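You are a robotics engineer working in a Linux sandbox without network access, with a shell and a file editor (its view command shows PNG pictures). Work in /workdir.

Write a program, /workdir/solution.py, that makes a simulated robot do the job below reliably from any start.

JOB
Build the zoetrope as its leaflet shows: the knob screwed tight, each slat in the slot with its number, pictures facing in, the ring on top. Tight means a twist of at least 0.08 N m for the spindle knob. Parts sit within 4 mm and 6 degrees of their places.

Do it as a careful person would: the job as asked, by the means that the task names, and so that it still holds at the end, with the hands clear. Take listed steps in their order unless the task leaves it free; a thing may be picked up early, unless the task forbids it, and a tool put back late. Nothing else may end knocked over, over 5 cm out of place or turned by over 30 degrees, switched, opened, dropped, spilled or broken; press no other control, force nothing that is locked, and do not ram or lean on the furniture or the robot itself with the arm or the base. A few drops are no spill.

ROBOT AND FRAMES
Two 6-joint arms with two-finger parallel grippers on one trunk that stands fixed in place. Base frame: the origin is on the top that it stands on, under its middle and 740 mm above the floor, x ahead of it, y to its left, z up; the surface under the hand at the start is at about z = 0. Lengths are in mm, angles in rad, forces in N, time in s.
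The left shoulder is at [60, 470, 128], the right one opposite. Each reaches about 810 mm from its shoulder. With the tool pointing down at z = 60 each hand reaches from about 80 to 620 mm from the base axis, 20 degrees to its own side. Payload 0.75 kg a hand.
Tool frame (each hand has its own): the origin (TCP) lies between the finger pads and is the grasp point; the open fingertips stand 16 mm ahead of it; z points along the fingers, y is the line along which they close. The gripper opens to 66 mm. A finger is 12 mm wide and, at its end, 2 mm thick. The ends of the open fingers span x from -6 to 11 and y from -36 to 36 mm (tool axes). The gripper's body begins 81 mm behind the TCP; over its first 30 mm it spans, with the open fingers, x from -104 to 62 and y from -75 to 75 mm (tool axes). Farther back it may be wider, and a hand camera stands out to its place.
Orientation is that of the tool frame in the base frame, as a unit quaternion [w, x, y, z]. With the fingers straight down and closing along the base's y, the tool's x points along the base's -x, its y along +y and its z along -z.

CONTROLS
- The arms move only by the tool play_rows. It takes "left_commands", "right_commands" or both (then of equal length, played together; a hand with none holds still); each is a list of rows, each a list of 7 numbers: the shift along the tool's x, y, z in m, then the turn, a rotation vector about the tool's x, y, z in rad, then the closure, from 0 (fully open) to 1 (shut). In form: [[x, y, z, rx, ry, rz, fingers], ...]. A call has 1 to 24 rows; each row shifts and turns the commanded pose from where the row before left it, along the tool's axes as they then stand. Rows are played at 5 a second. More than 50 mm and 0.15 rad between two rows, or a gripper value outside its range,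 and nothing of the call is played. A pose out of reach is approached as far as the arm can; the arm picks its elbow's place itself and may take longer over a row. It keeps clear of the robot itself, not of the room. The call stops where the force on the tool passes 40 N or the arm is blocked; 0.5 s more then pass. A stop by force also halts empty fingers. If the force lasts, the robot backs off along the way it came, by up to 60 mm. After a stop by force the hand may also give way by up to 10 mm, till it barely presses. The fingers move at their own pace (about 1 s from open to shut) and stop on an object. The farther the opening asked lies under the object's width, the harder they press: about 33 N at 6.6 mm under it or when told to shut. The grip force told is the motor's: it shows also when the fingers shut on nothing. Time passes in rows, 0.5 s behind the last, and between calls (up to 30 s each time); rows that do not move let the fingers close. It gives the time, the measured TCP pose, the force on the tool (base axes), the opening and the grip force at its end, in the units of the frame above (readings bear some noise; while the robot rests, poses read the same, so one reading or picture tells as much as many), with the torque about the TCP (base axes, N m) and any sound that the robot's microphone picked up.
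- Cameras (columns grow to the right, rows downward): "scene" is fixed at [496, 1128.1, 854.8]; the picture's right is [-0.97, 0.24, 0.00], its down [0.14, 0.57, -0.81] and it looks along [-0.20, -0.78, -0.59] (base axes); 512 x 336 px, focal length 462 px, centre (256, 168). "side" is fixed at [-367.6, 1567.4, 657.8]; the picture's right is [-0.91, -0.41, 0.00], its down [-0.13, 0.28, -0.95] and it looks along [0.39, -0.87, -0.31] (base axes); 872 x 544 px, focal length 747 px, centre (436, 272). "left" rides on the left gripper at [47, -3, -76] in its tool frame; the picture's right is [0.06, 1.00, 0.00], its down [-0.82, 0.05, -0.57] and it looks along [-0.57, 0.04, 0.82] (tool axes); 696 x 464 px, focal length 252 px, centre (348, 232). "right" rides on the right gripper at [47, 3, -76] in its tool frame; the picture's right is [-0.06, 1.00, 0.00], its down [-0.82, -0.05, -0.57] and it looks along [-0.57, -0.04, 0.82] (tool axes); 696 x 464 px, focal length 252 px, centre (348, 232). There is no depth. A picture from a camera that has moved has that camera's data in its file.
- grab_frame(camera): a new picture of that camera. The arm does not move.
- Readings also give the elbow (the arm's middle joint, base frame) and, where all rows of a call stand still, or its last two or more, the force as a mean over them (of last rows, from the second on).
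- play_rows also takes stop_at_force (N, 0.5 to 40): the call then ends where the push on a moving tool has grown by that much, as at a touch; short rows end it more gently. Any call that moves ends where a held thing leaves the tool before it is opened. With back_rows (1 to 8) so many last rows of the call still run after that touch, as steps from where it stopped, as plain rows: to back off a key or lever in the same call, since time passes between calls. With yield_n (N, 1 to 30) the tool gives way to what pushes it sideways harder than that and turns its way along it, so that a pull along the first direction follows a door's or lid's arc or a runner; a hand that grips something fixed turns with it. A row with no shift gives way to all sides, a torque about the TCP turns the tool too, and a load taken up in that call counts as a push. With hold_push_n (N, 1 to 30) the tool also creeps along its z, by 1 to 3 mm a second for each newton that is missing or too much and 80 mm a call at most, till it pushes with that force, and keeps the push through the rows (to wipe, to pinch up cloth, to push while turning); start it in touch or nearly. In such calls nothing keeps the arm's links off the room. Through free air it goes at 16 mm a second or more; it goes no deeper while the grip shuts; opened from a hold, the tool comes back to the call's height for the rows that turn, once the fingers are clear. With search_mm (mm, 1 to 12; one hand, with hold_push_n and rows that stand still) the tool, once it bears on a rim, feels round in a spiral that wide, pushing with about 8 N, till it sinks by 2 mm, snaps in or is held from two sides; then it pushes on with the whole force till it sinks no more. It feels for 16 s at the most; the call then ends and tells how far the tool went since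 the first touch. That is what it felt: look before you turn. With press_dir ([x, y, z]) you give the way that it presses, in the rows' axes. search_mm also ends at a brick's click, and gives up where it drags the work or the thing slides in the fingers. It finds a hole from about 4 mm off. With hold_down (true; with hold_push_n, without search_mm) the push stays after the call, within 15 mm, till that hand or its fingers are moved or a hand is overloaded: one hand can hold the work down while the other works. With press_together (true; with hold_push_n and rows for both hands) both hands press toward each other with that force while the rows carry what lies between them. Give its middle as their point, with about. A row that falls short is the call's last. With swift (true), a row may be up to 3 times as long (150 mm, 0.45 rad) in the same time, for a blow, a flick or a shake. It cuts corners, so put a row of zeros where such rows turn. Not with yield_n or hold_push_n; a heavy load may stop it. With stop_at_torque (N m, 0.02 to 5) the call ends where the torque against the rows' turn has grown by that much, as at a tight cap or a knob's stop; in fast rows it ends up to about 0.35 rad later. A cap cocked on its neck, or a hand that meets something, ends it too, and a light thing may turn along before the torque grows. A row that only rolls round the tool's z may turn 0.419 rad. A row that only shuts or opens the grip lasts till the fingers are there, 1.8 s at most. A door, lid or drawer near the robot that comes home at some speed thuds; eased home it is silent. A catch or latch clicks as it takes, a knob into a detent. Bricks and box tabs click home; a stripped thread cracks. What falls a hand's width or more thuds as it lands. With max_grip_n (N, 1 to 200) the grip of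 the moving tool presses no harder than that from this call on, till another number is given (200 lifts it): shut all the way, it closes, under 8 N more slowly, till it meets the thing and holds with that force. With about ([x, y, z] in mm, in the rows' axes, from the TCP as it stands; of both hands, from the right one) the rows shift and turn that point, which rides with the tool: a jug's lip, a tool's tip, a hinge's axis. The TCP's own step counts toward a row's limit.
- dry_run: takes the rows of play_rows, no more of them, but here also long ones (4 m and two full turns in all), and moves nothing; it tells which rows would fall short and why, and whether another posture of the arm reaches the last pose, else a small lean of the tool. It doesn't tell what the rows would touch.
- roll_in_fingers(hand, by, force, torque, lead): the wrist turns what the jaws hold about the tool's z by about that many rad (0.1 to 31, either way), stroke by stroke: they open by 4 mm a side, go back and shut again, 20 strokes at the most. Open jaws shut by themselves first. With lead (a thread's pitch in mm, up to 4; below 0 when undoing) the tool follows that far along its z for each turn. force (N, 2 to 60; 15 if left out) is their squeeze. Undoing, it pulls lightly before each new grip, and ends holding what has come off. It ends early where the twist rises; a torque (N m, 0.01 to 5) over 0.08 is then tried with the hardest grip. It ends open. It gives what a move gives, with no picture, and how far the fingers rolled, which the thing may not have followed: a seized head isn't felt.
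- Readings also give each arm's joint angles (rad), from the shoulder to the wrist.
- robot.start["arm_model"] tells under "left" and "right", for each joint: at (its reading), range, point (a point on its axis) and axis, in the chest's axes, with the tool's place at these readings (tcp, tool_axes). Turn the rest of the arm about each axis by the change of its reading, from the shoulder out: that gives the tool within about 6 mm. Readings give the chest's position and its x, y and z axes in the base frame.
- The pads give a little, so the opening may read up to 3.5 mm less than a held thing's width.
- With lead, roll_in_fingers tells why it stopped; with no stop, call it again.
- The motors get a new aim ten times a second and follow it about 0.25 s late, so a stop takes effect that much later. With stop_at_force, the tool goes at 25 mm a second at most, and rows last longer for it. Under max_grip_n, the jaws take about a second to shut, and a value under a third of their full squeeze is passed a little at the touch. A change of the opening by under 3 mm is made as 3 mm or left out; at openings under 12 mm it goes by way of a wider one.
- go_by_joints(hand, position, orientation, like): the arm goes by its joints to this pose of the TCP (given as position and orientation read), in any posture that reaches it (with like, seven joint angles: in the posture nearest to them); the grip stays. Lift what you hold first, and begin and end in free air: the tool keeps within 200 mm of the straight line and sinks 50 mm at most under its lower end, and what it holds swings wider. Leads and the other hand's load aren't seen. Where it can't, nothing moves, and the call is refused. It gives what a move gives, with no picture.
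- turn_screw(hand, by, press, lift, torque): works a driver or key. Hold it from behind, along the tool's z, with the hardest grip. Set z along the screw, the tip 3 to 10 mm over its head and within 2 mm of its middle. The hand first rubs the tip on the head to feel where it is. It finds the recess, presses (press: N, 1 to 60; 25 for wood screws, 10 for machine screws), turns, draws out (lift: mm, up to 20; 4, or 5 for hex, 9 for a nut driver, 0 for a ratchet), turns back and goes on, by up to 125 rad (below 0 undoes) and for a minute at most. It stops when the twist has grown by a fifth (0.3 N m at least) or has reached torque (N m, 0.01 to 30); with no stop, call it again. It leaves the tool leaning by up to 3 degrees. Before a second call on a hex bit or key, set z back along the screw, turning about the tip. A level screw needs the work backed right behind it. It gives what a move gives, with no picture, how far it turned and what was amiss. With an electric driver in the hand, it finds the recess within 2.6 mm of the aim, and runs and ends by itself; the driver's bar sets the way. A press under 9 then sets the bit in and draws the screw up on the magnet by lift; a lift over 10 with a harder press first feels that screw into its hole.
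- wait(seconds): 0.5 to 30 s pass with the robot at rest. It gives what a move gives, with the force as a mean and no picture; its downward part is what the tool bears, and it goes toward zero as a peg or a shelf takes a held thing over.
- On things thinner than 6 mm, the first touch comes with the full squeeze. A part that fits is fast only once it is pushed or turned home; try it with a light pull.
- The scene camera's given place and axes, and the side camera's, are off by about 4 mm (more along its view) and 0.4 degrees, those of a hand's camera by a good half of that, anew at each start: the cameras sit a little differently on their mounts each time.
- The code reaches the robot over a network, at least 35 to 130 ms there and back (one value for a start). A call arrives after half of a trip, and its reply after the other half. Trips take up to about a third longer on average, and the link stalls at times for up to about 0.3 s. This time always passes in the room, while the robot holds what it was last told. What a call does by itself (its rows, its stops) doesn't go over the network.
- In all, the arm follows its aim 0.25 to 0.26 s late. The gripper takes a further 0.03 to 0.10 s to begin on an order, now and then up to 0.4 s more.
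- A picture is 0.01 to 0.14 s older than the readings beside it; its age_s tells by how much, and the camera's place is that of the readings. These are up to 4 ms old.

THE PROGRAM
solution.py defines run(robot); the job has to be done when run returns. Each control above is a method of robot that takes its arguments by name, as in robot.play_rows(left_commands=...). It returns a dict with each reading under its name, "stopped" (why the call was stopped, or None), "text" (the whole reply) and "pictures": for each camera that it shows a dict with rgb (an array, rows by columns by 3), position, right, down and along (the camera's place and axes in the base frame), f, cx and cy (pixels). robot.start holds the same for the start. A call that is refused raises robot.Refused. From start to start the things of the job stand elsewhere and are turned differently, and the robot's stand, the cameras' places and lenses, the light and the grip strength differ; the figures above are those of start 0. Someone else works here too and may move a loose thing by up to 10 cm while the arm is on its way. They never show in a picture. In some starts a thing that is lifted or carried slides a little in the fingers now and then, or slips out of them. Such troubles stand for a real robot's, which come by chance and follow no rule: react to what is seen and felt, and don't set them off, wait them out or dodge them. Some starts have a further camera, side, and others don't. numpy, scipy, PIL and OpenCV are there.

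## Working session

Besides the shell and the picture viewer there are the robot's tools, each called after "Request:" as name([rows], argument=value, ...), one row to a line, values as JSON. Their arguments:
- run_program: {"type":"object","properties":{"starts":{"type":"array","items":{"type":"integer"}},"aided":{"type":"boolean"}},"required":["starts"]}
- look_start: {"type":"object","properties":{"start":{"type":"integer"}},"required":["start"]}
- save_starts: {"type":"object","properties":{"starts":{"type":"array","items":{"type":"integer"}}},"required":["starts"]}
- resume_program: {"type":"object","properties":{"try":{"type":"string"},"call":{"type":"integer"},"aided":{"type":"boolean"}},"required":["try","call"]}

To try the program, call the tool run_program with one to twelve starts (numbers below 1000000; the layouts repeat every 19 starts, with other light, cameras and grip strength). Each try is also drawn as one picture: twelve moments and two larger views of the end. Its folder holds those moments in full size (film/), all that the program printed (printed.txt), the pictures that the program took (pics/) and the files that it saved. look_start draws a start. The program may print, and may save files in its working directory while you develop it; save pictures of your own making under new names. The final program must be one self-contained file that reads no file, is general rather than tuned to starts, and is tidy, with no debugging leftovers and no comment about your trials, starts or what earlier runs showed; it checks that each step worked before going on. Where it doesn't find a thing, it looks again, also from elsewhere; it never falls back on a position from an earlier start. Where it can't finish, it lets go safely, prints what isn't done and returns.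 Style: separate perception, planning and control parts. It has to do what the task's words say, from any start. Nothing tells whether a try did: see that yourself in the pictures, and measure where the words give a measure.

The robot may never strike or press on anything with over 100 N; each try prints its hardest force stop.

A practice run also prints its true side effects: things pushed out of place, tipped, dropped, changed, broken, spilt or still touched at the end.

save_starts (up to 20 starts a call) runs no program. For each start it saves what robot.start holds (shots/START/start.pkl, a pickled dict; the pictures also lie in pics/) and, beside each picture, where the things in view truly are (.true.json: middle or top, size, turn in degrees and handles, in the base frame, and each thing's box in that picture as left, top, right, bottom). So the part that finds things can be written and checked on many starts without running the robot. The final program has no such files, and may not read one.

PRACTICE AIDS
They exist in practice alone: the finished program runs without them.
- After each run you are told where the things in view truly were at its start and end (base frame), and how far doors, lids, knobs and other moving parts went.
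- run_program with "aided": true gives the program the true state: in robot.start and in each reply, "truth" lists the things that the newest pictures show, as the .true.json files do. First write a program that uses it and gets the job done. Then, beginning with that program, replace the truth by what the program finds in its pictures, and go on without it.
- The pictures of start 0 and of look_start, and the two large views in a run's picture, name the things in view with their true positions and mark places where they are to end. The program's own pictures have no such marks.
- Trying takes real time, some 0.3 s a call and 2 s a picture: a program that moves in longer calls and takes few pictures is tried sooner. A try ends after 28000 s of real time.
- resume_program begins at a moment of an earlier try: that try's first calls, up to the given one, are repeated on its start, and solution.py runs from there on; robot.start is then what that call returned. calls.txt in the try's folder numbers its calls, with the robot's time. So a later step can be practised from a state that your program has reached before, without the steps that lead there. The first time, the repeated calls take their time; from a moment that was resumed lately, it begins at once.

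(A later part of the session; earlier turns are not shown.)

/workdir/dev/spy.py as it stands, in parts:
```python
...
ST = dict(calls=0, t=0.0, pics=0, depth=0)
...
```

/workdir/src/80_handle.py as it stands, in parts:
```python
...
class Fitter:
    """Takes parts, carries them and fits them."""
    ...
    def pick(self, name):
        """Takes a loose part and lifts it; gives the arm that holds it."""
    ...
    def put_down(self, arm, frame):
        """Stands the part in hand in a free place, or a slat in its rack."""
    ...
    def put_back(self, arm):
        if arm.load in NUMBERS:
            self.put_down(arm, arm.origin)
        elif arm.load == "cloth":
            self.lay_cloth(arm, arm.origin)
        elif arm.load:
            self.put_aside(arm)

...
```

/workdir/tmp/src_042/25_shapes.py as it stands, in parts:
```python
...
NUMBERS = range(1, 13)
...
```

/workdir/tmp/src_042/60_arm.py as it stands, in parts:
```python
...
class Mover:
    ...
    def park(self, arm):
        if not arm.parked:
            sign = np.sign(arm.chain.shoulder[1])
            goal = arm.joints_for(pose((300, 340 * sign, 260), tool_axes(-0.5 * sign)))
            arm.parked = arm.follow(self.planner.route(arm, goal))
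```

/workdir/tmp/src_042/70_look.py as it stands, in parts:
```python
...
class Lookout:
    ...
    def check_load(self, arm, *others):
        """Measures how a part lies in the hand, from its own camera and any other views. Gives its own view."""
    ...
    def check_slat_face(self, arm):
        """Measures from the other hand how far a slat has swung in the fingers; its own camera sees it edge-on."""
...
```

```bash
cd /workdir && cat dev/build.sh; cat dev/spy.py; grep KEPT runs/042_start143/out.txt
```

```text
#!/bin/bash
# usage: dev/build.sh final | dev/build.sh [extra dev files]   (dev build with tracing)
cd /workdir
if [ "$1" = final ]; then cat src/*.py > solution.py
else (cat src/*.py; sed '/^exec(open/{r dev/hooks.py
d}' dev/spy.py; [ $# -gt 0 ] && cat "$@") > solution.py; fi
python -m py_compile solution.py && wc -l solution.py


import pickle, traceback, time, sys, os
np.set_printoptions(precision=1, suppress=True, linewidth=220)
OUT = open('out.txt', 'w'); MOV = open('moves.txt', 'w')
U6 = np.array([57.3, 57.3, 57.3, 1, 1, 1])
ST = dict(calls=0, t=0.0, pics=0, depth=0)
SHOTS = []
def say(*a): print(f"{ST['calls']:4d} {ST['t']:5.0f} " + ' ' * ST['depth'], *a, file=OUT, flush=True)
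class Spy:
    def __init__(s, robot):
        s.robot = robot; s.start = robot.start; s.Refused = robot.Refused
    def __getattr__(s, n):
        def f(**k):
            r = getattr(s.robot, n)(**k); ST['calls'] += 1; ST['t'] = r.get('t', ST['t']); ST['reply'] = {a: b for a, b in r.items() if a != 'pictures'}
            if n == 'grab_frame': ST['pics'] += 1; ST['truth'] = r.get('truth'); ST['raw'] = r['pictures'][k['camera']]['rgb']
            if n == 'play_rows':
                sd = 'left' if 'left_commands' in k else 'right'; rows = np.array(k[sd + '_commands'])
                print(ST['calls'], sd[0], len(rows), np.array(r[sd + '_position']), 'F', np.array(r[sd + '_contact_force']), 'M', r[sd + '_moment'], 'gap', r[sd + '_finger_gap'], 'sum', rows[:, :3].sum(0) * 1000, rows[:, 3:6].sum(0) * 57.3, 'j', r[sd + '_joint angles'], {a: b for a, b in k.items() if 'commands' not in a} or '', file=MOV, flush=True)
            if r.get('stopped'): say('STOPPED', r['stopped'][:150])
            return r
        return f
def brief(x):
    if isinstance(x, Arm): return x.side[0].upper()
    if isinstance(x, View): return 'v%s' % getattr(x, 'id', '')
    if isinstance(x, Fit): return 'fit(%.2f,%d)' % (x.share, x.count)
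    if isinstance(x, np.ndarray): return str(x[:3, 3]) + '^%.1f>%.0f' % (tilt_of(x) / DEG, heading(x[:3, 0]) / DEG) if x.shape == (4, 4) else str(x) if x.size < 7 else '.'
    if isinstance(x, (tuple, list)): return '(' + ','.join(map(brief, x[:5])) + ')'
    if isinstance(x, (float, np.floating)): return '%.2f' % x
    return str(x) if x is None or isinstance(x, (str, int, bool, np.bool_)) else ''
def trace(owner, name, enter=False, after=None, nargs=3):
    g = globals() if owner is None else None; f = g[name] if g else getattr(owner, name)
    def w(*a, **k):
        head = name + ' ' + ' '.join(filter(None, map(brief, a[:nargs])))
        if enter: say(head); ST['depth'] += 1
        try: r = f(*a, **k)
        except Trouble as e:
            if not getattr(e, 'said', 0): say('TROUBLE', name, e); e.said = 1
            raise
        finally: ST['depth'] -= enter
        if after: say(head, '->', brief(r), after(r, *a))
        elif not enter: say(head, '->', brief(r))
        return r
    if g: g[name] = w
    else: setattr(owner, name, w)
def true_of(name, near=None):
    T = [t for t in ST.get('truth') or [] if t['name'].endswith(' slat' if name in NUMBERS else ' ' + name)]
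    if not T: return ''
    t = min(T, key=lambda t: length(np.array(t['centre']) - near)) if near is not None else T[0]
    return f"true {t['centre']} ^{t['tilt']}>{t['yaw']}"
def centre(name, F): return carry(F, Z * {'foot': 47.5, 'disc': 13, 'ring': 8, 'knob': 8.0, 'bearing': 6, 'spacer': 6}.get(name, 42.5))
def both(name, F): return '' if F is None else f'est {centre(name, F)} ^{tilt_of(F) / DEG:.1f}>{heading(F[:3, 0]) / DEG:.0f} ' + true_of(name, centre(name, F))
_look = Arm.look
def look(self):
    v = _look(self); v.id = ST['pics']; os.makedirs('v', exist_ok=True); cv2.imwrite('v/%d.jpg' % v.id, np.clip(v.rgb, 0, 255).astype(np.uint8)[..., ::-1], [cv2.IMWRITE_JPEG_QUALITY, 97])
    SHOTS.append(dict(id=v.id, side=v.side, camera=v.camera, tool=v.tool, gap=v.gap, focal=v.focal, centre=v.centre, truth=ST['truth'], load=self.load, as_taken=self.as_taken, in_hand=self.in_hand, things=JOB.scene.things(), mounted=list(JOB.scene.mounted), boards=dict(JOB.scene.boards), joints=v.joints, read=v.read))
    return v
Arm.look = look
_best = best_fit
def best_fit(*a, **k):
    ST['fit'] = _best(*a, **k); ST['moved'] = twist_between(a[2], ST['fit'].pose) * U6; return ST['fit']
lastfit = lambda: brief(ST.get('fit')) + ' d' + str(ST.get('moved'))
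exec(open('/workdir/dev/hooks.py').read())
def keep(name):

    for a in JOB.arms: a.robot = None
    pickle.dump((dict(cal=JOB.calibration.__dict__, scene={k: v for k, v in JOB.scene.__dict__.items() if k != 'landmarks'}, look={k: v for k, v in JOB.lookout.__dict__.items() if k not in ('calibration', 'scene', 'planner', 'mover', 'calibrate_mount')},
                      arms=[{k: v for k, v in a.__dict__.items() if k not in ('robot', 'calibration', 'chain')} for a in JOB.arms], chains=None) | dict(cal={k: v for k, v in JOB.calibration.__dict__.items() if k != 'chains'}), START, {k: ST[k] for k in ('calls', 'pics')}), open(f'k_{name}.pkl', 'wb'))

    for a in JOB.arms: a.robot = ROBOT
    say('KEPT', name)
def restore(path):
    global START
    K, START, st = pickle.load(open('/workdir/runs/' + path + '.pkl', 'rb')); ROBOT.start = START; ST.update(st)
    job = Job(ROBOT); job.calibration.__dict__.update(K['cal']); job.scene.__dict__.update(K['scene']); job.scene.landmarks = job.calibration.landmarks; job.lookout.__dict__.update(K['look'])
    for a, d in zip(job.arms, K['arms']): a.__dict__.update(d)
    job.prepare = lambda: None; job.lookout.calibrate_mount = lambda *a: None; START['pictures'] = dict(left=0, right=0); job.fitter.last_arm = job.arms[1]
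    return job
_mount = Job.mount
def mount(self, name):
    if RESUME and name in self.scene.mounted and name not in ST.setdefault('begun', set()): return
    ST.setdefault('begun', set()).add(name)
    if not os.path.exists(f'k_{name}.pkl'): keep(name)
    return _mount(self, name)
Job.mount = mount
RESUME = None
_run, _Job = run, Job
def run(robot):
    global JOB, ROBOT, START, Job
    ROBOT = Spy(robot); START = {k: v for k, v in robot.start.items() if k != 'pictures'}
    JOB = restore(RESUME) if RESUME else Job(ROBOT)
    Job = lambda robot: JOB
    try: _run(ROBOT)
    except Exception as e:
        say('CRASH', repr(e), [(f.name, f.lineno) for f in traceback.extract_tb(e.__traceback__) if f.name not in ('w', 'run')])
    finally:
        Job = _Job; keep('end'); say('END', JOB.scene.mounted, 'cpu', round(time.process_time())); pickle.dump(SHOTS, open('shots.pkl', 'wb')); pickle.dump(PLAYS, open('plays.pkl', 'wb'))
  66    98  KEPT bearing
 126   197  KEPT disc
 179   266  KEPT spacer
 202   295  KEPT knob
 289   436  KEPT 1
 323   484  KEPT 2
 352   529  KEPT 3
 380   572  KEPT 4
 433   648  KEPT 5
 476   720  KEPT 6
 504   765  KEPT 7
 530   807  KEPT 8
 558   851  KEPT 9
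 589   896  KEPT 10
 680  1004  KEPT end
```

```bash
cd /workdir && cat > tmp/x_putback.py <<'E'
RESUME = '042_start143/k_1'
_ins = Fitter.insert_slat
def _insert(self, number):
    if number not in ST.setdefault('tested', set()):
        ST['tested'].add(number)
        arm = self.pick(number); self.mover.park(arm); self.put_back(arm)
    return _ins(self, number)
Fitter.insert_slat = _insert
E
dev/build.sh tmp/x_putback.py
```

```text
2938 solution.py
```

Request:
resume_program(try="042_start143", call=289, aided=true)

```text
start 143: the program ran to its end; ended at 1341 s after 616 calls; force stops 0; side effects: none; picture: runs/043_start143/film.png
truly, at the start (base frame, mm): zoetrope foot middle [356.0, 34.0, 47.0], turned -95.0 degrees; brass bearing middle [268.0, 149.0, 6.0], turned -151.0 degrees; slotted disc middle [271.0, 302.0, 22.0], turned 101.0 degrees; white spacer middle [314.0, 183.0, 15.0], turned -47.0 degrees; picture slat middle [486.0, -228.0, 52.0], turned -84.0 degrees; picture slat middle [511.0, 366.0, 52.0], turned -90.0 degrees; picture slat middle [502.0, -389.0, 52.0], turned -84.0 degrees; picture slat middle [511.0, 204.0, 52.0], turned -90.0 degrees; picture slat middle [511.0, 474.0, 52.0], turned -90.0 degrees; picture slat middle [480.0, -174.0, 52.0], turned -84.0 degrees; picture slat middle [511.0, 312.0, 52.0], turned -90.0 degrees; picture slat middle [496.0, -335.0, 52.0], turned -84.0 degrees; picture slat middle [511.0, 420.0, 52.0], turned -90.0 degrees; picture slat middle [475.0, -120.0, 52.0], turned -84.0 degrees; picture slat middle [491.0, -281.0, 52.0], turned -84.0 degrees; picture slat middle [511.0, 258.0, 52.0], turned -90.0 degrees
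truly, at the end (base frame, mm): zoetrope foot middle [234.0, -2.0, 47.0], turned -87.0 degrees; brass bearing middle [234.0, -3.0, 42.0], turned -70.0 degrees; slotted disc middle [234.0, -3.0, 61.0], turned 30.0 degrees; white spacer middle [234.0, -3.0, 80.0], turned 120.0 degrees; picture slat middle [234.0, 67.0, 95.0], turned 0.0 degrees; picture slat middle [268.0, 56.0, 95.0], turned -30.0 degrees; picture slat middle [294.0, 32.0, 95.0], turned -60.0 degrees; picture slat middle [304.0, -3.0, 94.0], turned -90.0 degrees; picture slat middle [291.0, -36.0, 94.0], turned -120.0 degrees; picture slat middle [267.0, -60.0, 94.0], turned -150.0 degrees; picture slat middle [234.0, -69.0, 95.0], turned -180.0 degrees; picture slat middle [201.0, -60.0, 95.0], turned 150.0 degrees; picture slat middle [175.0, -37.0, 95.0], turned 120.0 degrees; picture slat middle [451.0, -48.0, 2.0], turned 174.0 degrees; picture slat middle [490.0, -283.0, 52.0], turned -85.0 degrees; picture slat middle [510.0, 258.0, 52.0], turned -90.0 degrees
Stopped: the slat 10 is nowhere to be seen. Not done: slat 10, slat 11, slat 12, ring.
```

```bash
cd /workdir && grep -A6 "put_down" runs/043_start143/out.txt | grep -E "put_down|lower|settle" | cut -c1-150; sed -n '/KEPT 10/,$p' runs/043_start143/out.txt | cut -c1-220 | head -70
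```

```text
 304   462  put_down R [ 489.9 -225.    10.7]^0.2>6
 308   472   lower 24.6 went 20.5 [ 253.8 -227.9   10.8] gap 1.9
 351   536  put_down L [509.8 372.9   9.3]^0.7>1
 355   545   lower 22.6 went 13.5 [275.2 371.6  14.4] gap 1.9
 395   606  put_down R [ 507.7 -384.6   10.2]^0.1>5
 399   614   lower 22.4 went 18.5 [ 269.9 -386.4   10.1] gap 1.9
 442   681  put_down L [509.6 210.3   9.4]^0.9>2
 453   697   lower 26.4 went 22.0 [273.9 209.6   9.7] gap 1.9
 491   754  put_down L [509.3 481.5   9.6]^0.3>1
 496   764   lower 22.0 went 17.7 [272.2 479.3  10. ] gap 1.9
 538   826  put_down R [ 484.5 -168.9   10.3]^0.1>6
 542   834   lower 22.7 went 18.7 [ 249.5 -170.7   10.3] gap 1.9
 582   897  put_down L [509.1 318.9   9.1]^0.5>1
 585   905   lower 24.6 went 20.5 [272.7 318.6   9.2] gap 1.9
 627   967  put_down R [ 499.9 -331.1   10.4]^0.1>6
 633   977   lower 22.8 went 18.8 [ 263.4 -333.2   10.4] gap 1.9
 671  1039  put_down L [507.1 426.7   9.7]^0.4>1
 675  1047   lower 21.6 went 17.6 [270.3 425.3   9.7] gap 1.9
 723  1114  put_down R [ 480.  -115.2   10.7]^0.9>6
 730  1124   lower 22.5 went 3.6 [ 247.2 -114.8   25.6] gap 1.9
 739  1131   settle failed 8 [-0.1 -0.2  0.   0.2 -0.7  1.2]
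 740  1132   lower 25.2 went 6.5 [ 246.6 -115.9   25.4] gap 1.9
 744  1136   lower 23.5 went 4.7 [ 246.7 -115.5   25.5] gap 1.9
 747  1138   lower 24.1 went 5.2 [ 246.  -114.5   25.6] gap 1.9
 750  1141   lower 26.3 went 7.8 [ 246.  -114.5   25.3] gap 1.9
 703  1084  KEPT 10
 703  1084  pick 10
 703  1084   choose_grip 10 -> (R,[-0.  -3.5 84. ]^180.0>90,25.00) tool [ 479.5 -119.4   94.7]^0.4>-84
 707  1094   refit v99 10 -> True fit(0.90,57) d[ 0.2 -0.1 -0.1 -1.   0.5  0. ] est [ 478.4 -115.5   53.2] ^0.6>6 true [475.0, -122.0, 52.0] ^0>-85.0
 720  1106   descend True calls 13 off [ 0.2 -0.4 -0.1  1.   0.6  0.2]
 721  1107   close_on R -> True gap 1.9 off [ 0.1 -0.4 -0.   0.6  0.7 -0.4]
 723  1114  put_down R [ 480.  -115.2   10.7]^0.9>6
 730  1124   lower 22.5 went 3.6 [ 247.2 -114.8   25.6] gap 1.9
 739  1131   settle failed 8 [-0.1 -0.2  0.   0.2 -0.7  1.2]
 740  1132   lower 25.2 went 6.5 [ 246.6 -115.9   25.4] gap 1.9
 744  1136   lower 23.5 went 4.7 [ 246.7 -115.5   25.5] gap 1.9
 747  1138   lower 24.1 went 5.2 [ 246.  -114.5   25.6] gap 1.9
 750  1141   lower 26.3 went 7.8 [ 246.  -114.5   25.3] gap 1.9
 753  1144   lower 25.2 went 6.5 [ 246.4 -117.2   25.5] gap 1.9
 756  1147   lower 25.9 went 7.2 [ 248.3 -118.1   25.4] gap 1.9
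 760  1150   lower 23.8 went 5.0 [ 249.5 -113.1   25.5] gap 1.9
 763  1153   lower 25.5 went 6.8 [ 244.9 -113.6   25.4] gap 1.9
 766  1156   lower 24.6 went 7.4 [ 243.  -114.8   24. ] gap 1.9
 769  1160  insert_slat 10
 769  1160   bring_slot_round 10
 769  1160   pick 10
 769  1160    choose_grip 10 -> (R,[ 0.  -3.5 84. ]^180.0>90,25.00) tool [ 477.2 -117.8   93. ]^0.9>-84
 772  1163    refit v100 10 -> True fit(0.63,40) d[ 0.1  0.5 -0.1  0.1 -1.4 -0. ] est [ 478.  -115.6   51.5] ^0.5>6 true [451.0, -48.0, 2.0] ^90>174.0
 779  1169    descend True calls 7 off [-0.8  0.1 -0.  -1.6 -1.7 -0.3]
 782  1174    close_on R -> False gap 25.1 off [-0.6  0.  -0.1 -0.  -0.8 43.2]
 782  1174    find 10
 782  1174     read_racks 
 808  1212     read_racks  -> None [(11, [493.0, -278.0]), (12, [509.0, 266.0])]
 808  1212    find 10
 808  1212     read_racks 
 832  1243     read_racks  -> None [(11, [495.0, -278.0]), (12, [508.0, 265.0])]
 832  1243    TROUBLE pick the slat 10 is nowhere to be seen
 832  1243  EXC Trouble('the slat 10 is nowhere to be seen') [('mount', 2917), ('mount', 2721), ('_insert', 2937), ('insert_slat', 2566), ('pick', 2292), ('take_hold', 2272)]
 832  1243  insert_slat 10
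 832  1243   bring_slot_round 10
 832  1243   pick 10
 832  1243    find 10
 832  1243     read_racks 
 856  1275     read_racks  -> None [(11, [493.0, -278.0]), (12, [508.0, 266.0])]
 856  1275    TROUBLE pick the slat 10 is nowhere to be seen
 856  1275  EXC Trouble('the slat 10 is nowhere to be seen') [('mount', 2917), ('mount', 2721), ('_insert', 2937), ('insert_slat', 2566), ('pick', 2292), ('take_hold', 2272)]
 856  1275  insert_slat 10
 856  1275   bring_slot_round 10
 856  1275   pick 10
 856  1275    find 10
 856  1275     read_racks 
 880  1307     read_racks  -> None [(11, [494.0, -278.0]), (12, [509.0, 265.0])]
 880  1307    TROUBLE pick the slat 10 is nowhere to be seen
 880  1307  EXC Trouble('the slat 10 is nowhere to be seen') [('mount', 2917), ('mount', 2721), ('_insert', 2937), ('insert_slat', 2566), ('pick', 2292), ('take_hold', 2272)]
 880  1307  insert_slat 10
 880  1307   bring_slot_round 10
 880  1307   pick 10
 880  1307    find 10
 880  1307     read_racks 
 904  1339     read_racks  -> None [(11, [493.0, -278.0]), (12, [508.0, 265.0])]
 904  1339    TROUBLE pick the slat 10 is nowhere to be seen
 904  1339  EXC Trouble('the slat 10 is nowhere to be seen') [('mount', 2917), ('mount', 2721), ('_insert', 2937), ('insert_slat', 2566), ('pick', 2292), ('take_hold', 2272)]
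 905  1342  KEPT end
 905  1342  END ['foot', 'bearing', 'disc', 'spacer', 'knob', 1, 2, 3, 4, 5, 6, 7, 8, 9] cpu 47
```

```bash
cd /workdir && cat src/70_look.py
```

```text
# ======================================================================================
# Perception: going to look
# ======================================================================================

class Lookout:
    """Finds things with the hands' cameras and keeps the scene up to date."""

    # The right hand's places: heading from its shoulder, radius, height, lean. The left hand's mirror them.
    SURVEY = ((72, 340, 320, 10), (52, 240, 320, -10), (5, 190, 320, -5), (0, 400, 320, 10), (28, 400, 340, 22),
              (18, 290, 240, 32))
    FURTHER = ((100, 260, 300, -10), (45, 300, 260, 0), (-25, 250, 300, 0), (-12, 440, 260, 20), (12, 460, 260, 20),
               (50, 440, 300, 5))
    STUDY = ((0, 0, 250), (35, 18, 220), (-35, -8, 220))    # swing, lean, distance
    LOOSE = {"foot": spread(0.01 * DEG, (60, 60, 0.1)), "disc": spread(np.array([5, 5, 20]) * DEG, (60, 60, 4))}
    MOVED = spread(np.array([0.7, 0.7, 20]) * DEG, (60, 60, 0.5))
    LIKELY, SURE = 0.45, 0.75       # the share of a part's outline that a picture bears out
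    ENOUGH = {"foot": 0.58, "disc": 0.7}    # the same for a landmark to be learnt from

    def __init__(self, calibration, scene, planner, mover):
        self.calibration, self.scene, self.planner, self.mover = calibration, scene, planner, mover
        self.dial_read = False

    def look_at(self, arm, point, distance, **options):
        """A view of a point, or None where the hand cannot get one."""
        tool = self.planner.viewpoint(arm, point, distance, **options)
        if tool is None:
            return None
        if not arm.load:
            arm.set_gap(FULL_GAP)
        try:
            self.mover.travel(arm, tool)
        except Trouble:
            return None
        return arm.look()

    def look_by_nearest(self, point, distance, swing):
        """A view of a point from the nearest free hand that can get one, or None."""
        views = (self.look_at(arm, point, distance, swing=swing) for arm in self.mover.nearest(point))
        return next((view for view in views if view is not None), None)

    def stations(self, arm, places):
        """Takes a hand to each of some places above the table in turn."""
        for swing, radius, height, lean in places:
            yaw = -np.sign(arm.chain.shoulder[1]) * swing * DEG
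            tool = pose(arm.chain.shoulder * (1, 1, 0) + radius * toward(yaw) + height * Z, tool_axes(yaw, lean * DEG))
            if self.planner.effort(arm, tool) < math.inf and self.planner.room(arm, other_hand=False).gap(tool) > 15:
                self.mover.travel(arm, tool)
                yield tool

    def sweep(self, arm, places):
        return [arm.look() for _ in self.stations(arm, places)]

    def calibrate_mount(self, arm):
        """Finds how a camera sits on its hand from the open fingers, before other backgrounds if they show badly."""
        fits = []
        for _ in itertools.chain([arm.tool], self.stations(arm, self.SURVEY)):
            fits.append(fit_fingers(View(arm.picture(), self.calibration.mount(arm.side))))
            if fits[-1].share > 0.9:
                break
        self.calibration.observe_fingers(arm.side, max(fits, key=lambda fit: fit.share))

    def survey(self):
        """Calibrates both arms and notes where everything is."""
        views = []
        for arm in self.mover.arms:
            for places in (self.SURVEY, self.FURTHER):
                own = self.sweep(arm, places)
                for name, view in itertools.product(("disc", "foot"), own):
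                    self.sight(view, name)
                views += own
                self.note_furniture(views)
                if arm.side in self.scene.boards:
                    break
            else:
                raise Trouble(f"the {arm.side} rack is nowhere to be seen")
            if "disc" in self.scene.landmarks and self.mover.nearest(self.scene.frame("disc")[:3, 3])[0] is arm:
                self.study(arm, "disc")
            self.study(arm, "foot")
        self.note_furniture(views)
        if "disc" not in self.scene.landmarks:
            self.find("disc")
        for name in ("ring", *TUBES):
            self.scene.hints[name] = self.candidates(views, name)
            if name == "ring" and self.scene.hints[name]:
                self.scene.places[name] = pose(self.scene.hints[name][0])
        self.scene.cloths = self.cloths_in(views)

    def note_furniture(self, views):
        disc = [carry(frame, bodies(name)[0]) for name, frame in self.scene.landmarks.items() if name == "disc"]
        views = [self.calibration.refresh(view).without(disc) for view in views]
        for side, sign in zip(SIDES, (1, -1)):
            board = spot_board([view for view in views if view.side == side] or views, sign)
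            if board is not None:
                self.scene.boards[side] = board
                self.scene.places.update({(side, i): board @ place for i, place in enumerate(RACK_PLACES)})
        leaflet = spot_leaflet(views)
        if leaflet is not None:
            self.scene.places["leaflet"] = leaflet

    def study(self, arm, name, looks=STUDY):
        """Looks at a landmark from several sides, till the arm's calibration foretells the last picture."""
        for _ in range(3):
            if self.scene.frame(name) is None:
                self.find(name)
            for swing, lean, distance in looks:
                before = self.scene.frame(name)
                view = self.look_at(arm, before[:3, 3] + 20 * Z, distance, swing=swing * DEG, lean=lean * DEG)
                seen = view is not None and self.sight(view, name)
            if seen and length(self.scene.frame(name)[:3, 3] - before[:3, 3]) < 3 and self.calibration.misfit < 25:
                return
            self.calibration.distrust(arm.side)
            if not seen:
                self.find(name)
        raise Trouble(f"the {arm.side} hand's pictures of the {name} do not agree")

    # ----- the foot and the disc

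    def unhidden(self, view, name):
        """The view without what the hands hold, the other hand and the parts that are mounted on a landmark."""
        hulls = [carry(arm.load_frame, body) for arm in self.mover.arms if arm.load for body in bodies(arm.load)]
        hulls += [carry(arm.tool, hull) for arm in self.mover.arms if arm.side != view.side
                  for hull in hand_hulls(arm.gap)]
        if name == self.scene.base and name in self.scene.landmarks:
            above = self.scene.mounted[self.scene.mounted.index(name) + 1:]
            hulls += [carry(self.scene.frame(part), body) for part in above for body in bodies(part)]
        return view.without(hulls, 3)

    def marks(self, view, name):
        """A landmark's rough pose in a view, with some of its points and their pixels; or None."""
        if name == "disc":
            return spot_disc(view, SEATS[name] if name in self.scene.mounted else BOARD_TOP)
        rough, middle = spot_foot([view]), FOOT_RIM * Z[None]
        return None if rough is None else (rough, middle, view.project(carry(rough, middle)))

    def learn(self, view, name, marks):
        """Fits a landmark near where it is expected and gives the fit to the calibration."""
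        expected = self.scene.landmarks[name]
        covariance, guesses = self.calibration.doubt(view, expected[:3, 3], name), [expected]
        if marks:
            rough, points, pixels = marks
            slots = round(wrapped(heading(expected[:3, 0]) - heading(rough[:3, 0])) / (30 * DEG))
            guesses.append(fit_points(view, points @ turn(slots * 30 * DEG * Z), pixels, expected, covariance))
        if name == "disc":
            angles = np.array([-13, -8, -3, 3, 8, 13]) * DEG
            guesses += [expected @ pose(axes=turn(angle * Z)) for angle in angles if angle ** 2 < 9 * covariance[2, 2]]
        fit = best_fit([self.unhidden(view, name)], self.scene.shape(name), expected, covariance, guesses,
                       (5, 3, 2, 1.5, 1.5))
        return fit.share > self.ENOUGH[name] and fit.count > 45 and self.calibration.observe(view, name, fit)

    def elsewhere(self, view, name, marks):
        """Poses that a landmark may have where it is not as expected."""
        before = self.scene.landmarks.get(name)
        places = [marks[0][:3, 3]] if marks else []
        if name == self.scene.base and "knob" in self.scene.mounted:
            places += [place for place, _ in spot_tubes([view], TUBES["knob"], lambda points: SEATS["knob"])[:3]]
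        if before is None or name not in self.scene.mounted:
            return [marks[0]] if marks else []
        return [shifted(before, (place - before[:3, 3]) * (1, 1, 0)) for place in places]

    def sight(self, view, name):
        """Learns from a landmark in a view, also where it has been moved. False where it doesn't show."""
        marks = self.marks(self.unhidden(self.calibration.refresh(view), name), name)
        before, covariance = self.scene.landmarks.get(name), self.calibration.covariance.copy()
        if before is None or not self.learn(view, name, marks):
            doubt = self.MOVED if name == self.scene.base == "disc" else self.LOOSE[name]
            for guess in self.elsewhere(view, name, marks):
                self.calibration.set_landmark(name, guess, doubt)
                if self.learn(view, name, marks):
                    self.dial_read &= name != "disc"
                    break
            else:
                self.calibration.covariance = covariance
                self.scene.landmarks.pop(name, None)
                if before is not None:
                    self.scene.landmarks[name] = before
                return False
        if name == "disc":
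            self.heed_dial(view)
        return True

    def heed_dial(self, view):
        """Turns the disc's frame to its numbers: by whole slots, or as read where the slots have misled."""
        angle = read_dial(self.calibration.refresh(view), self.scene.landmarks["disc"])
        if angle is not None:
            rest = wrapped(angle, 30 * DEG)
            if abs(rest) < 2.5 * DEG:
                angle -= rest
            else:
                self.calibration.loosen("disc", spread(1.5 * DEG * Z, 0))
            self.scene.landmarks["disc"] = self.scene.landmarks["disc"] @ pose(axes=turn(angle * Z))
            self.dial_read = True

    def confirm_base(self, arm, view=None):
        """Makes sure where the spindle is: from a view at hand, from a free hand or by a search. Gives the view."""
        name = self.scene.base

        def confirms(view):
            return view is not None and self.sight(view, name) and (self.dial_read or arm.load not in NUMBERS)

        if confirms(view):
            return view
        for each, (distance, swing) in itertools.product(self.mover.nearest(self.scene.axis), ((260, 0), (320, 0.6))):
            view = self.look_at(each, self.scene.frame(name)[:3, 3], distance, swing=swing,
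                                lean=30 * DEG if arm.load else 10 * DEG)
            if confirms(view):
                return view
        view = self.find(name)
        if not confirms(view):
            raise Trouble("the numbers on the disc cannot be read")
        return view

    # ----- loose parts

    def candidates(self, views, name):
        """Places at which the ring or a small part may be."""
        if name == "ring":
            grids, steps = [table_grid(BOARD_TOP, 10)], np.arange(-30, 31, 10)
            if NUMBERS[-1] in self.scene.mounted:
                grids.insert(0, frames_round(shifted(self.scene.seat(name), 6 * Z), steps, steps))
            return [frame[:3, 3] for frame in (spot_ring(views, grid) for grid in grids) if frame is not None]
        hulls = self.scene.hulls(but=[name])
        views = [self.calibration.refresh(view).without(hulls, 3) for view in views]
        return [place for place, _ in spot_tubes(views, TUBES[name], self.scene.floor)]

    def likeliest(self, view, name):
        """How well the best match for the ring or a small part explains a close view, and its frame."""
        best = 0, None
        for place in [] if view is None else self.candidates([view], name)[:3]:
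            if best[0] < self.SURE and (name == "ring" or length(place - view.eye) < 280):
                match = fit_ring(view, place) if name == "ring" else fit_tube(view, TUBES[name], place)
                best = max(best, match, key=lambda option: option[0])
        return best

    def recognise(self, name, place, swing):
        """Looks at a place from close by, and from another side if in doubt. Gives the view if the thing is there."""
        distance = 170 if name in TUBES else 260
        view = self.look_by_nearest(place + 10 * Z, distance, swing)
        if name in self.LOOSE:
            return view if view is not None and self.sight(view, name) else None
        score, frame = self.likeliest(view, name)
        if self.LIKELY < score < self.SURE:
            first, view = frame, self.look_by_nearest(frame[:3, 3], distance, swing - 1.1)
            score, frame = self.likeliest(view, name)
            if score > self.LIKELY and length(middle_of(name, frame) - middle_of(name, first)) < 5:
                score = self.SURE
        if score < self.SURE:
            return None
        self.scene.places[name] = frame
        for side, board in self.scene.boards.items():
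            self.scene.boards[side] = fit_outline([view.without(self.scene.hulls())], board_outline, board,
                                                  spread((1e-4, 1e-4, 0.5 * DEG), (3, 3, 0.1)), (8, 5, 3, 2)).pose
        return view

    def searches(self, name):
        """Lists of places to inspect, from ever wider searches."""
        hints = self.scene.hints.pop(name, [])
        yield hints
        for arm in self.mover.nearest(hints[0] if hints else 0 * Z):
            looks = [functools.partial(self.sweep, arm, places) for places in (self.SURVEY, self.FURTHER)]
            if hints:
                looks.insert(0, lambda: [self.look_at(arm, hints[0], 320, swing=swing) for swing in (0.6, -0.6)])
            for look in looks:
                views = [view for view in look() if view is not None]
                if name in self.LOOSE:
                    yield [self.scene.frame(name)[:3, 3] for view in views if self.sight(view, name)][-1:]
                elif views:
                    yield self.candidates(views, name)

    def find(self, name):
        """Looks for a thing till it is seen from close by; gives that view."""
        if name in NUMBERS:
            return self.read_racks()
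        if name in self.scene.mounted:
            self.scene.hints[name] = [frame[:3, 3] for frame in [self.scene.frame(name)] if frame is not None]
        else:
            self.scene.forget(name)
        tried = []
        for place in itertools.chain.from_iterable(self.searches(name)):
            earlier = sum(length(place - other) < 25 for other in tried)
            if earlier < 2:
                tried.append(place)
                view = self.recognise(name, place, 0.8 * earlier)
                if view is not None:
                    return view
        raise Trouble(f"the {name} is nowhere to be seen")

    def refit(self, view, name):
        """Refines a loose part's pose from just above it. False where it isn't there."""
        if name in self.LOOSE:
            return self.sight(view, name)
        expected = self.scene.frame(name)
        guesses, turns = jogged(expected, 3), np.array([0.7, 0.7, 4 if tilt_of(expected) > 45 * DEG else 0.7]) * DEG
        if name == "ring" and expected[2, 3] > SEATS["disc"]:
            guesses, turns = guesses + tipped(expected, 5 * DEG), 4 * DEG
        covariance = spread(turns, (2.5, 2.5, 0.6 if name in TUBES else 1))
        fit = best_fit([view], self.scene.shape(name), expected, covariance, guesses, (5, 3, 2, 1.5))
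        if fit.share < 0.5 or fit.count < 12:
            return False
        self.scene.places[name] = fit.pose
        return True

    def read_rack(self, arm, along, distance):
        """Looks at a rack from a place along it. Gives each slat's frame and how well it matches each number."""
        board = self.scene.boards[arm.side]
        point = carry(board, (0, along, 55))
        view = self.look_at(arm, point, distance, swing=heading(board[:3, 0]) - heading(point - arm.chain.shoulder),
                            lean=38 * DEG, row=115)
        if view is None:
            return []
        rack = fit_rack(view, board, 0)
        if rack.share < 0.6 and 1 not in self.scene.mounted:
            rack = fit_rack(view, board, 60)
        if rack.share >= 0.6:
            self.scene.boards[arm.side] = pose(rack.pose[:3, 3] * (1, 1, 0), turn(heading(rack.pose[:3, 0]) * Z))
        slats = [fit_outline([view], self.scene.shape(1), rack.pose @ place, spread(1.2 * DEG, (0.7, 0.7, 0.3))).pose
                 for place in RACK_PLACES]
        return [(slat, read_slat(view, slat)) for slat in slats]

    def read_racks(self):
        """Finds the slats that stand in the racks and reads their numbers, from more places while some are missing."""
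        wanted = np.array([number for number in NUMBERS if number not in self.scene.mounted])
        frames, scores = {}, {}
        for alongs, distance in (((-60, 60), 230), ((110, 0, -110), 200)):
            for arm, along in itertools.product(self.mover.arms, alongs):
                for i, (frame, reading) in enumerate(self.read_rack(arm, along, distance)):
                    place = arm.side, i
                    if abs(RACK_PLACES[i][1, 3] - along) < 80 or place not in frames:
                        frames[place] = frame
                    scores[place] = np.maximum(scores.get(place, 0), reading[wanted - 1])
            table, places = np.reshape(list(scores.values()), (-1, len(wanted))), list(frames.values())
            pairs = zip(*linear_sum_assignment(table, maximize=True))
            found = {int(wanted[column]): places[row] for row, column in pairs
                     if table[row, column] > max(0.7, table[row].max() - 0.05)}
            if len(found) == len(wanted):
                break
        if not found:
            raise Trouble("no slat can be read in the racks")
        for name in [name for name in self.scene.places if name in NUMBERS or isinstance(name, tuple)]:
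            del self.scene.places[name]
        self.scene.places.update(found)

    # ----- cloths

    def cloths_in(self, views):
        """The middles of the crumpled cloths that some views show."""
        hulls = self.scene.hulls(but=["cloth", *TUBES]) + [carry(board, BOARD) for board in self.scene.boards.values()]
        hulls += FIXTURES + [hull + arm.chain.shoulder * (1, 1, 0) for arm in self.mover.arms for hull in ARM_BASE]
        seen, middles = [middle for view in views for middle in spot_cloths(view.without(hulls, 4))], []
        while seen:
            middles.append(np.median([each for each in seen if length(each - seen[0]) < CLOTH_RADIUS], 0))
            seen = [each for each in seen if length(each - seen[0]) >= CLOTH_RADIUS]
        return middles

    def cloth_near(self, place):
        """The middle of the cloth at a place as it shows from above, or None."""
        views = [self.look_by_nearest(place + CLOTH_HEIGHT / 2 * Z, 330, swing) for swing in (0, -0.4)]
        middles = self.cloths_in([view for view in views if view is not None])
        return next((middle for middle in middles if length(middle - place) < 1.5 * CLOTH_RADIUS), None)

    # ----- what a hand holds

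    def check_load(self, arm, *others):
        """Measures how a part lies in the hand, from its own camera and any other views. Gives its own view."""
        view, name = arm.look(), arm.load
        hand = [carry(view.tool, hull) for hull in hand_hulls(arm.gap)]
        views = [view] + [self.calibration.refresh(other).without(hand, 3) for other in others]
        start, pads = view.tool @ arm.as_taken, view.tool @ pose((PAD_MIDDLE, 0, 8))

        def play(pivot, slide):
            return spread_in(pads, np.array([0.5, pivot, 0.6]) * DEG, (slide, 0.4, 0.8 * slide), start[:3, 3])

        if name in NUMBERS:
            start = fit_points(view, *slat_tips(view, start), start, 4 * play(0.25, 4.5))
            fit = fit_outline(views, lambda eye: slat_outline(eye, 0, 66), start, play(0.4, 0.5))
        else:
            shape = self.scene.shape(name)
            if name in TUBES:
                shape = functools.partial(tube_outline, tube=TUBES[name]._replace(contrast=ANY_STEP))
            guesses = [shifted(start, pads[:3, :3] @ slide) for slide in box((0, -2.5, 2.5, -5, 5), [0], (0, 4))]
            fit = best_fit(views, shape, start, play(1.5, 2.2), [arm.load_frame, *guesses], (5, 3, 2, 1.5))
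        if fit.share > 0.5:
            arm.in_hand = inverse(view.tool) @ fit.pose
        return view

    def check_slat_face(self, arm):
        """Measures from the other hand how far a slat has swung in the fingers; its own camera sees it edge-on."""
        other, start = self.mover.other(arm), arm.load_frame
        middle, pads = carry(start, SLAT_HEIGHT / 2 * Z), arm.tool @ pose((PAD_MIDDLE, 0, 8))
        swing = 0.6 * wrapped(heading(start[:3, 0]) - heading(middle - other.chain.shoulder))
        view = self.look_at(other, middle, 200, swing=swing, lean=40 * DEG)
        if view is not None:
            view = view.without([carry(arm.tool, hull) for hull in hand_hulls(arm.gap)], 3)
            covariance = spread_in(pads, np.array([0.5, 8, 0.6]) * DEG, (4, 1, 4), start[:3, 3])
            guesses = [turned_about(pads[:3, 3], pads[:3, 1] * angle * DEG) @ shifted(start, -drop * Z)
                       for angle in range(-12, 13, 4) for drop in (0, 5)]
            fit = best_fit([view], slat_outline, start, covariance, guesses, (5, 3, 2, 1.5))
            if fit.share > 0.7:
                change = twist_between(arm.in_hand, inverse(arm.tool) @ fit.pose)
                arm.in_hand = arm.as_taken = twisted(arm.in_hand, change * (0, 1, 0, 1, 0, 1))

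    # ----- what is mounted

    def fit_at_seat(self, view, name):
        seat, shape = self.scene.seat(name), self.scene.shape(name)
        if name in TUBES:
            covariance = spread(1 * DEG, (1, 1, 3))
            shape = functools.partial(tube_outline, tube=TUBES[name]._replace(contrast=ANY_STEP))
            if TUBES[name].bore:
                view = view.without([self.scene.axis + drum(BORE, SEATS[name] + TUBES[name].height, SPINDLE_TOP, 8)])
        else:
            covariance = spread(3 * DEG, (3, 3, 5)) if name == "ring" else spread(np.array([2, 2, 1]) * DEG, (1, 1, 3))
        guesses = [shifted(seat, rise * Z) for rise in (0, 4, 8)]
        if name == "ring":
            guesses += tipped(shifted(seat, 6 * Z), 5 * DEG)
        return best_fit([view], shape, seat, covariance, guesses, (5, 3, 2, 1.5))

    def offset_from_seat(self, first, name, allowed):
        """The shift from a part's seat to where it shows, or None. It looks from more sides while that is too much."""
        offsets = []
        for arm, swing in [(first, None), *itertools.product((first, self.mover.other(first)), (0, 0.7, -0.7))]:
            middle = middle_of(name, self.scene.seat(name))
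            view = arm.look() if swing is None else self.look_at(arm, middle, 200, swing=swing, lean=25 * DEG)
            if view is not None:
                self.sight(view, self.scene.base)
                fit = self.fit_at_seat(self.calibration.refresh(view), name)
                if fit.share > self.LIKELY and fit.count > 10:
                    offsets.append(middle_of(name, fit.pose) - middle_of(name, self.scene.seat(name)))
                    if length(offsets[-1] / allowed) < 1:
                        return offsets[-1]
            if len(offsets) == 4:
                break
        return np.median(offsets, 0) if len(offsets) > 1 else None
```

```bash
cd /workdir && python dev/plays.py 043_start143 r 700 745; grep -h descend runs/043_start143/out.txt
```

```text
704 set_gap  2 dq    -4   -11     9     1    -1     4 | cmd-q    33    14    -4   -32    13    36 | aim-q     4    -5    -6    -2     7     3 [ 293.9 -350.5  256.1]
706 follow  20 dq   225  1042 -1057   -26    30  2186 | cmd-q     7    13    20   -24   -17    11 | aim-q     4    -5     0     0   -11     4 [ 477.  -130.1  137.9]
708 follow   3 dq     0   -19   159    12  -170     2 | cmd-q     9   -21    41   -26   -23    15 | aim-q     6   -38    22    -4    -8     5 [ 478.1 -126.1  100.5]
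709 nudge    1 dq     0    -7     2     0     1     0 | cmd-q     5   -27    47   -28   -20     8 | aim-q     0   -28    16     0    -1    -4 [ 477.7 -126.2  103.8]
710 nudge    1 dq     0    -5     0    -5     6     0 | cmd-q     5   -27    49   -27   -25     7 | aim-q     0   -22    14     1    -6    -4 [ 477.5 -127.5  106.5]
711 nudge    3 dq     0    16    -4    -1     2     0 | cmd-q     4     1    42   -25   -27    11 | aim-q     0     7     4     1    -2     0 [ 477.6 -127.7   98.9]
712 nudge    1 dq     0     0     0    -1    -5     0 | cmd-q     3     6    42   -24   -23    10 | aim-q     0     9     0     1     5     0 [ 478.3 -127.    98.9]
713 nudge    1 dq     0     1    11     0   -12    -1 | cmd-q     4    11    31   -24   -10    11 | aim-q     0    14   -11     1    17     1 [ 478.5 -127.1   95.4]
714 follow   1 dq     0    -1     2     1   -10    -1 | cmd-q     4    -1    33   -25   -14    12 | aim-q     0     3    -9     0    13     1 [ 479.6 -125.9   95.1]
715 follow   1 dq     2   -26    21    -1     9     3 | cmd-q     8   -19    30   -28   -11    15 | aim-q     4   -16    -9    -3     7     3 [ 474.9 -129.   102.6]
716 nudge    1 dq     1    -2   -14    -3     0     2 | cmd-q     4    -7    21   -19   -15     6 | aim-q    -1    -6    -5     7     0    -5 [ 477.3 -127.1  107.9]
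717 nudge    3 dq     0    17     0     1    -2     0 | cmd-q     3    11    27   -25   -14    10 | aim-q     0    10     0    -1     2     0 [ 477.2 -127.    99. ]
718 nudge    1 dq     0     3     0     0     0     0 | cmd-q     3    11    27   -25   -13    10 | aim-q     0     7     0     0     0     0 [ 477.1 -127.    97.2]
719 nudge    1 dq     0     4    -1     0     0     0 | cmd-q     3    13    28   -24   -13    10 | aim-q     0     8     1     0     1     0 [ 477.3 -127.    95.2]
720 follow   1 dq     0     0     0     0     0     0 | cmd-q     3     7    28   -24   -13    10 | aim-q     0     2     0     0     1     0 [ 477.2 -127.    95. ]
721 set_gap  2 dq     1     0     2    -1    -1     0 | cmd-q     2     6    26   -23   -12    10 | aim-q    -1     2    -1     1     2     0 [ 476.9 -126.9   94.4]
722 follow   8 dq     0     7  -220     1   209     1 | cmd-q     4     5    31   -25   -16     5 | aim-q    -2     6    -7     0     3    -3 [ 476.4 -127.   156.6]
723 follow  20 dq  -204 -1028  1086     7   -51 -2173 | cmd-q    21     8     2   -31     9    25 | aim-q    -7     1    -9    -2    10    -5 [ 293.6 -346.5  259.3]
724 follow  20 dq   196  1031 -1050   -11    34  2162 | cmd-q    10    17    14   -28   -17    17 | aim-q    10    -3    -5    -1   -12    13 [ 477.5 -132.2  144.2]
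725 follow   3 dq     7    -4   100     4  -121    16 | cmd-q     8    -9    41   -26   -19    11 | aim-q     3   -28    25    -1    -5    -3 [ 479.2 -124.8  116.3]
726 nudge    1 dq     1     0    14    -7    -9    -3 | cmd-q     4   -15    43   -24   -18     4 | aim-q    -1   -26    13     3    -3    -5 [ 479.1 -126.1  112.2]
727 nudge    1 dq     0    -1    12     6    -6    -5 | cmd-q     4   -21    41   -23   -18     9 | aim-q     0   -28     9     1    -3     0 [ 477.4 -125.9  109.3]
728 nudge    1 dq     0    -5     1    -1     2     4 | cmd-q     5   -21    33   -29   -13    11 | aim-q     0   -23    -1    -4     2     1 [ 477.2 -126.4  111.7]
729 nudge    1 dq     0    -1    -2    -2     1     2 | cmd-q     5   -22    35   -24   -22    11 | aim-q     0   -22     2     2    -6     2 [ 477.6 -126.5  112.9]
730 nudge    3 dq    -1    15   -16     0     5     1 | cmd-q     4    26    51   -23   -23     7 | aim-q     1    28    16     0    -5    -1 [ 479.3 -125.5  109.3]
731 follow   1 dq     0    -4    -1     3    15    -9 | cmd-q     5   -35    53   -22   -24     9 | aim-q     1   -33    18     2    -7     1 [ 476.8 -126.9  111.5]
732 nudge    1 dq     0   -14     7     1   -19     5 | cmd-q     5   -30    55   -25   -26    14 | aim-q     0   -16    12    -1    -1     2 [ 478.8 -125.2  116.9]
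733 nudge    1 dq     0    -2    26     0   -14    -1 | cmd-q     5   -19    34   -29   -10     7 | aim-q     0    -6   -11    -4    14    -4 [ 477.  -126.7  110.3]
734 nudge    1 dq     0    -3    -6    -3    11     0 | cmd-q     5   -33    42   -27   -24     7 | aim-q     0   -23     6    -1   -15    -4 [ 476.7 -127.7  113.7]
735 nudge    1 dq     0    -4     0     0     0     0 | cmd-q     5   -28    42   -20   -25     6 | aim-q     0   -15     0     5   -10    -4 [ 476.9 -127.5  116.2]
736 nudge    1 dq     0     0    -1     4    -9    -4 | cmd-q     4    -6    43   -23   -19    10 | aim-q     0     5     1     1     0     0 [ 477.8 -125.4  116.3]
737 nudge    1 dq     0    -1    13    -6     1     9 | cmd-q     5   -17    42   -25   -18     9 | aim-q     0    -7    -1     0    -1    -3 [ 476.4 -128.2  112.7]
738 nudge    1 dq     0    -6     2     7   -14    -4 | cmd-q     5   -23    37   -25   -15     5 | aim-q     0   -14    -2    -1     3    -4 [ 477.5 -125.7  115.5]
739 nudge    1 dq     1    -3     6    -7     1    -2 | cmd-q     4     0    31   -25    -9     5 | aim-q    -1     7    -6     1     6    -3 [ 477.1 -127.4  115.4]
740 nudge    3 dq    -1    17    -9     0     3     1 | cmd-q     3    27    41   -23   -17     7 | aim-q     1    31     9     0    -3    -1 [ 478.1 -127.   109. ]
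741 follow   1 dq     0    10   -41     6    39     0 | cmd-q     1    -6    29   -23   -15     2 | aim-q    -3     0    -4     0     0    -6 [ 477.6 -126.   116. ]
742 nudge    1 dq     0    -2    10    -9   -16    -5 | cmd-q     3   -26    41   -25   -19     7 | aim-q     0   -19     7     1    -3     1 [ 479.5 -126.6  114. ]
743 nudge    1 dq     0    -3     5     4    -5     5 | cmd-q     3   -13    29   -21   -12     9 | aim-q     0    -5    -5     3     5     2 [ 479.  -126.1  113.8]
744 nudge    3 dq     1    11    -4    -1     4     2 | cmd-q     1    29    34   -23   -16     5 | aim-q    -1    34     4     1    -4    -2 [ 478.8 -126.1  109.2]
745 follow   1 dq     2   -11    -3     6    14     0 | cmd-q     5   -21    19   -24   -10     4 | aim-q     2   -16   -11     0     2    -3 [ 475.7 -125.4  116.2]
 301   453   descend True calls 8 off [ 0.2 -0.1  0.1 -0.5  0.9  0.3]
 320   484    descend True calls 6 off [ 0.   0.   0.   0.3  0.2 -2.7]
 348   528   descend True calls 3 off [ 0.   0.3  0.   1.4 -1.1  0.8]
 366   556    descend True calls 5 off [-0.3  0.1  0.1  0.8 -1.7 -0.9]
 392   597   descend True calls 4 off [ 0.3 -0.3  0.   1.4  0.1  0.2]
 410   626    descend True calls 5 off [-0.1 -0.1  0.   0.1  0.8 -1.5]
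 439   671   descend True calls 7 off [-0.2  0.5 -0.  -0.4 -0.4 -0.3]
 464   708    descend True calls 5 off [ 0.  -0.1  0.2  0.8 -0.1  0.3]
 488   745   descend True calls 4 off [-0.5 -0.2 -0.   1.9 -0.7 -0.3]
 508   776    descend True calls 6 off [-0.1 -0.1 -0.1 -1.9 -0.4 -1.3]
 535   818   descend True calls 5 off [-0.2 -0.2 -0.1  0.2  0.1  0.8]
 553   847    descend True calls 5 off [ 0.   0.  -0.2  0.3  0.4 -0. ]
 579   889   descend True calls 3 off [ 0.1  0.3  0.2 -0.1 -0.4 -2.6]
 596   916    descend True calls 5 off [-0.3  0.  -0.2 -0.3 -0.9 -1.7]
 624   959   descend True calls 7 off [ 0.3 -0.2  0.3 -0.5 -0.2 -2.6]
 644   990    descend True calls 5 off [-0.1  0.1  0.2  0.2 -0.3 -0.9]
 668  1030   descend True calls 3 off [-0.2  0.1 -0.  -0.4 -0.4  0.1]
 685  1057    descend True calls 4 off [-0.1 -0.1 -0.1  1.1 -0.3 -1.1]
 720  1106   descend True calls 13 off [ 0.2 -0.4 -0.1  1.   0.6  0.2]
 779  1169    descend True calls 7 off [-0.8  0.1 -0.  -1.6 -1.7 -0.3]
```

```bash
cd /workdir && python - <<'E'
import sys; sys.path.insert(0,'dev'); from ed import *
sub('''        if arm.load in NUMBERS:
            self.put_down(arm, arm.origin)
''','''        if arm.load in NUMBERS:
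            self.lookout.check_load(arm)
            self.lookout.check_slat_face(arm)
            self.put_down(arm, arm.origin)
''')
E
grep -l "left the tool" runs/*/out.txt | while read f; do echo $f $(grep -A1 "left the tool" $f | grep TROUBLE | cut -c1-100); done; dev/build.sh
```

```text
runs/007_start17/out.txt
runs/023_start41/out.txt 97 152 TROUBLE pick the bearing slipped out of the hand
runs/027_start81/out.txt
runs/035_start100/out.txt
runs/037_start114/out.txt 645 947 TROUBLE lay_ring the right hand was stopped on its way
runs/042_start143/out.txt 100 146 TROUBLE pick the bearing slipped out of the hand
2932 solution.py
```

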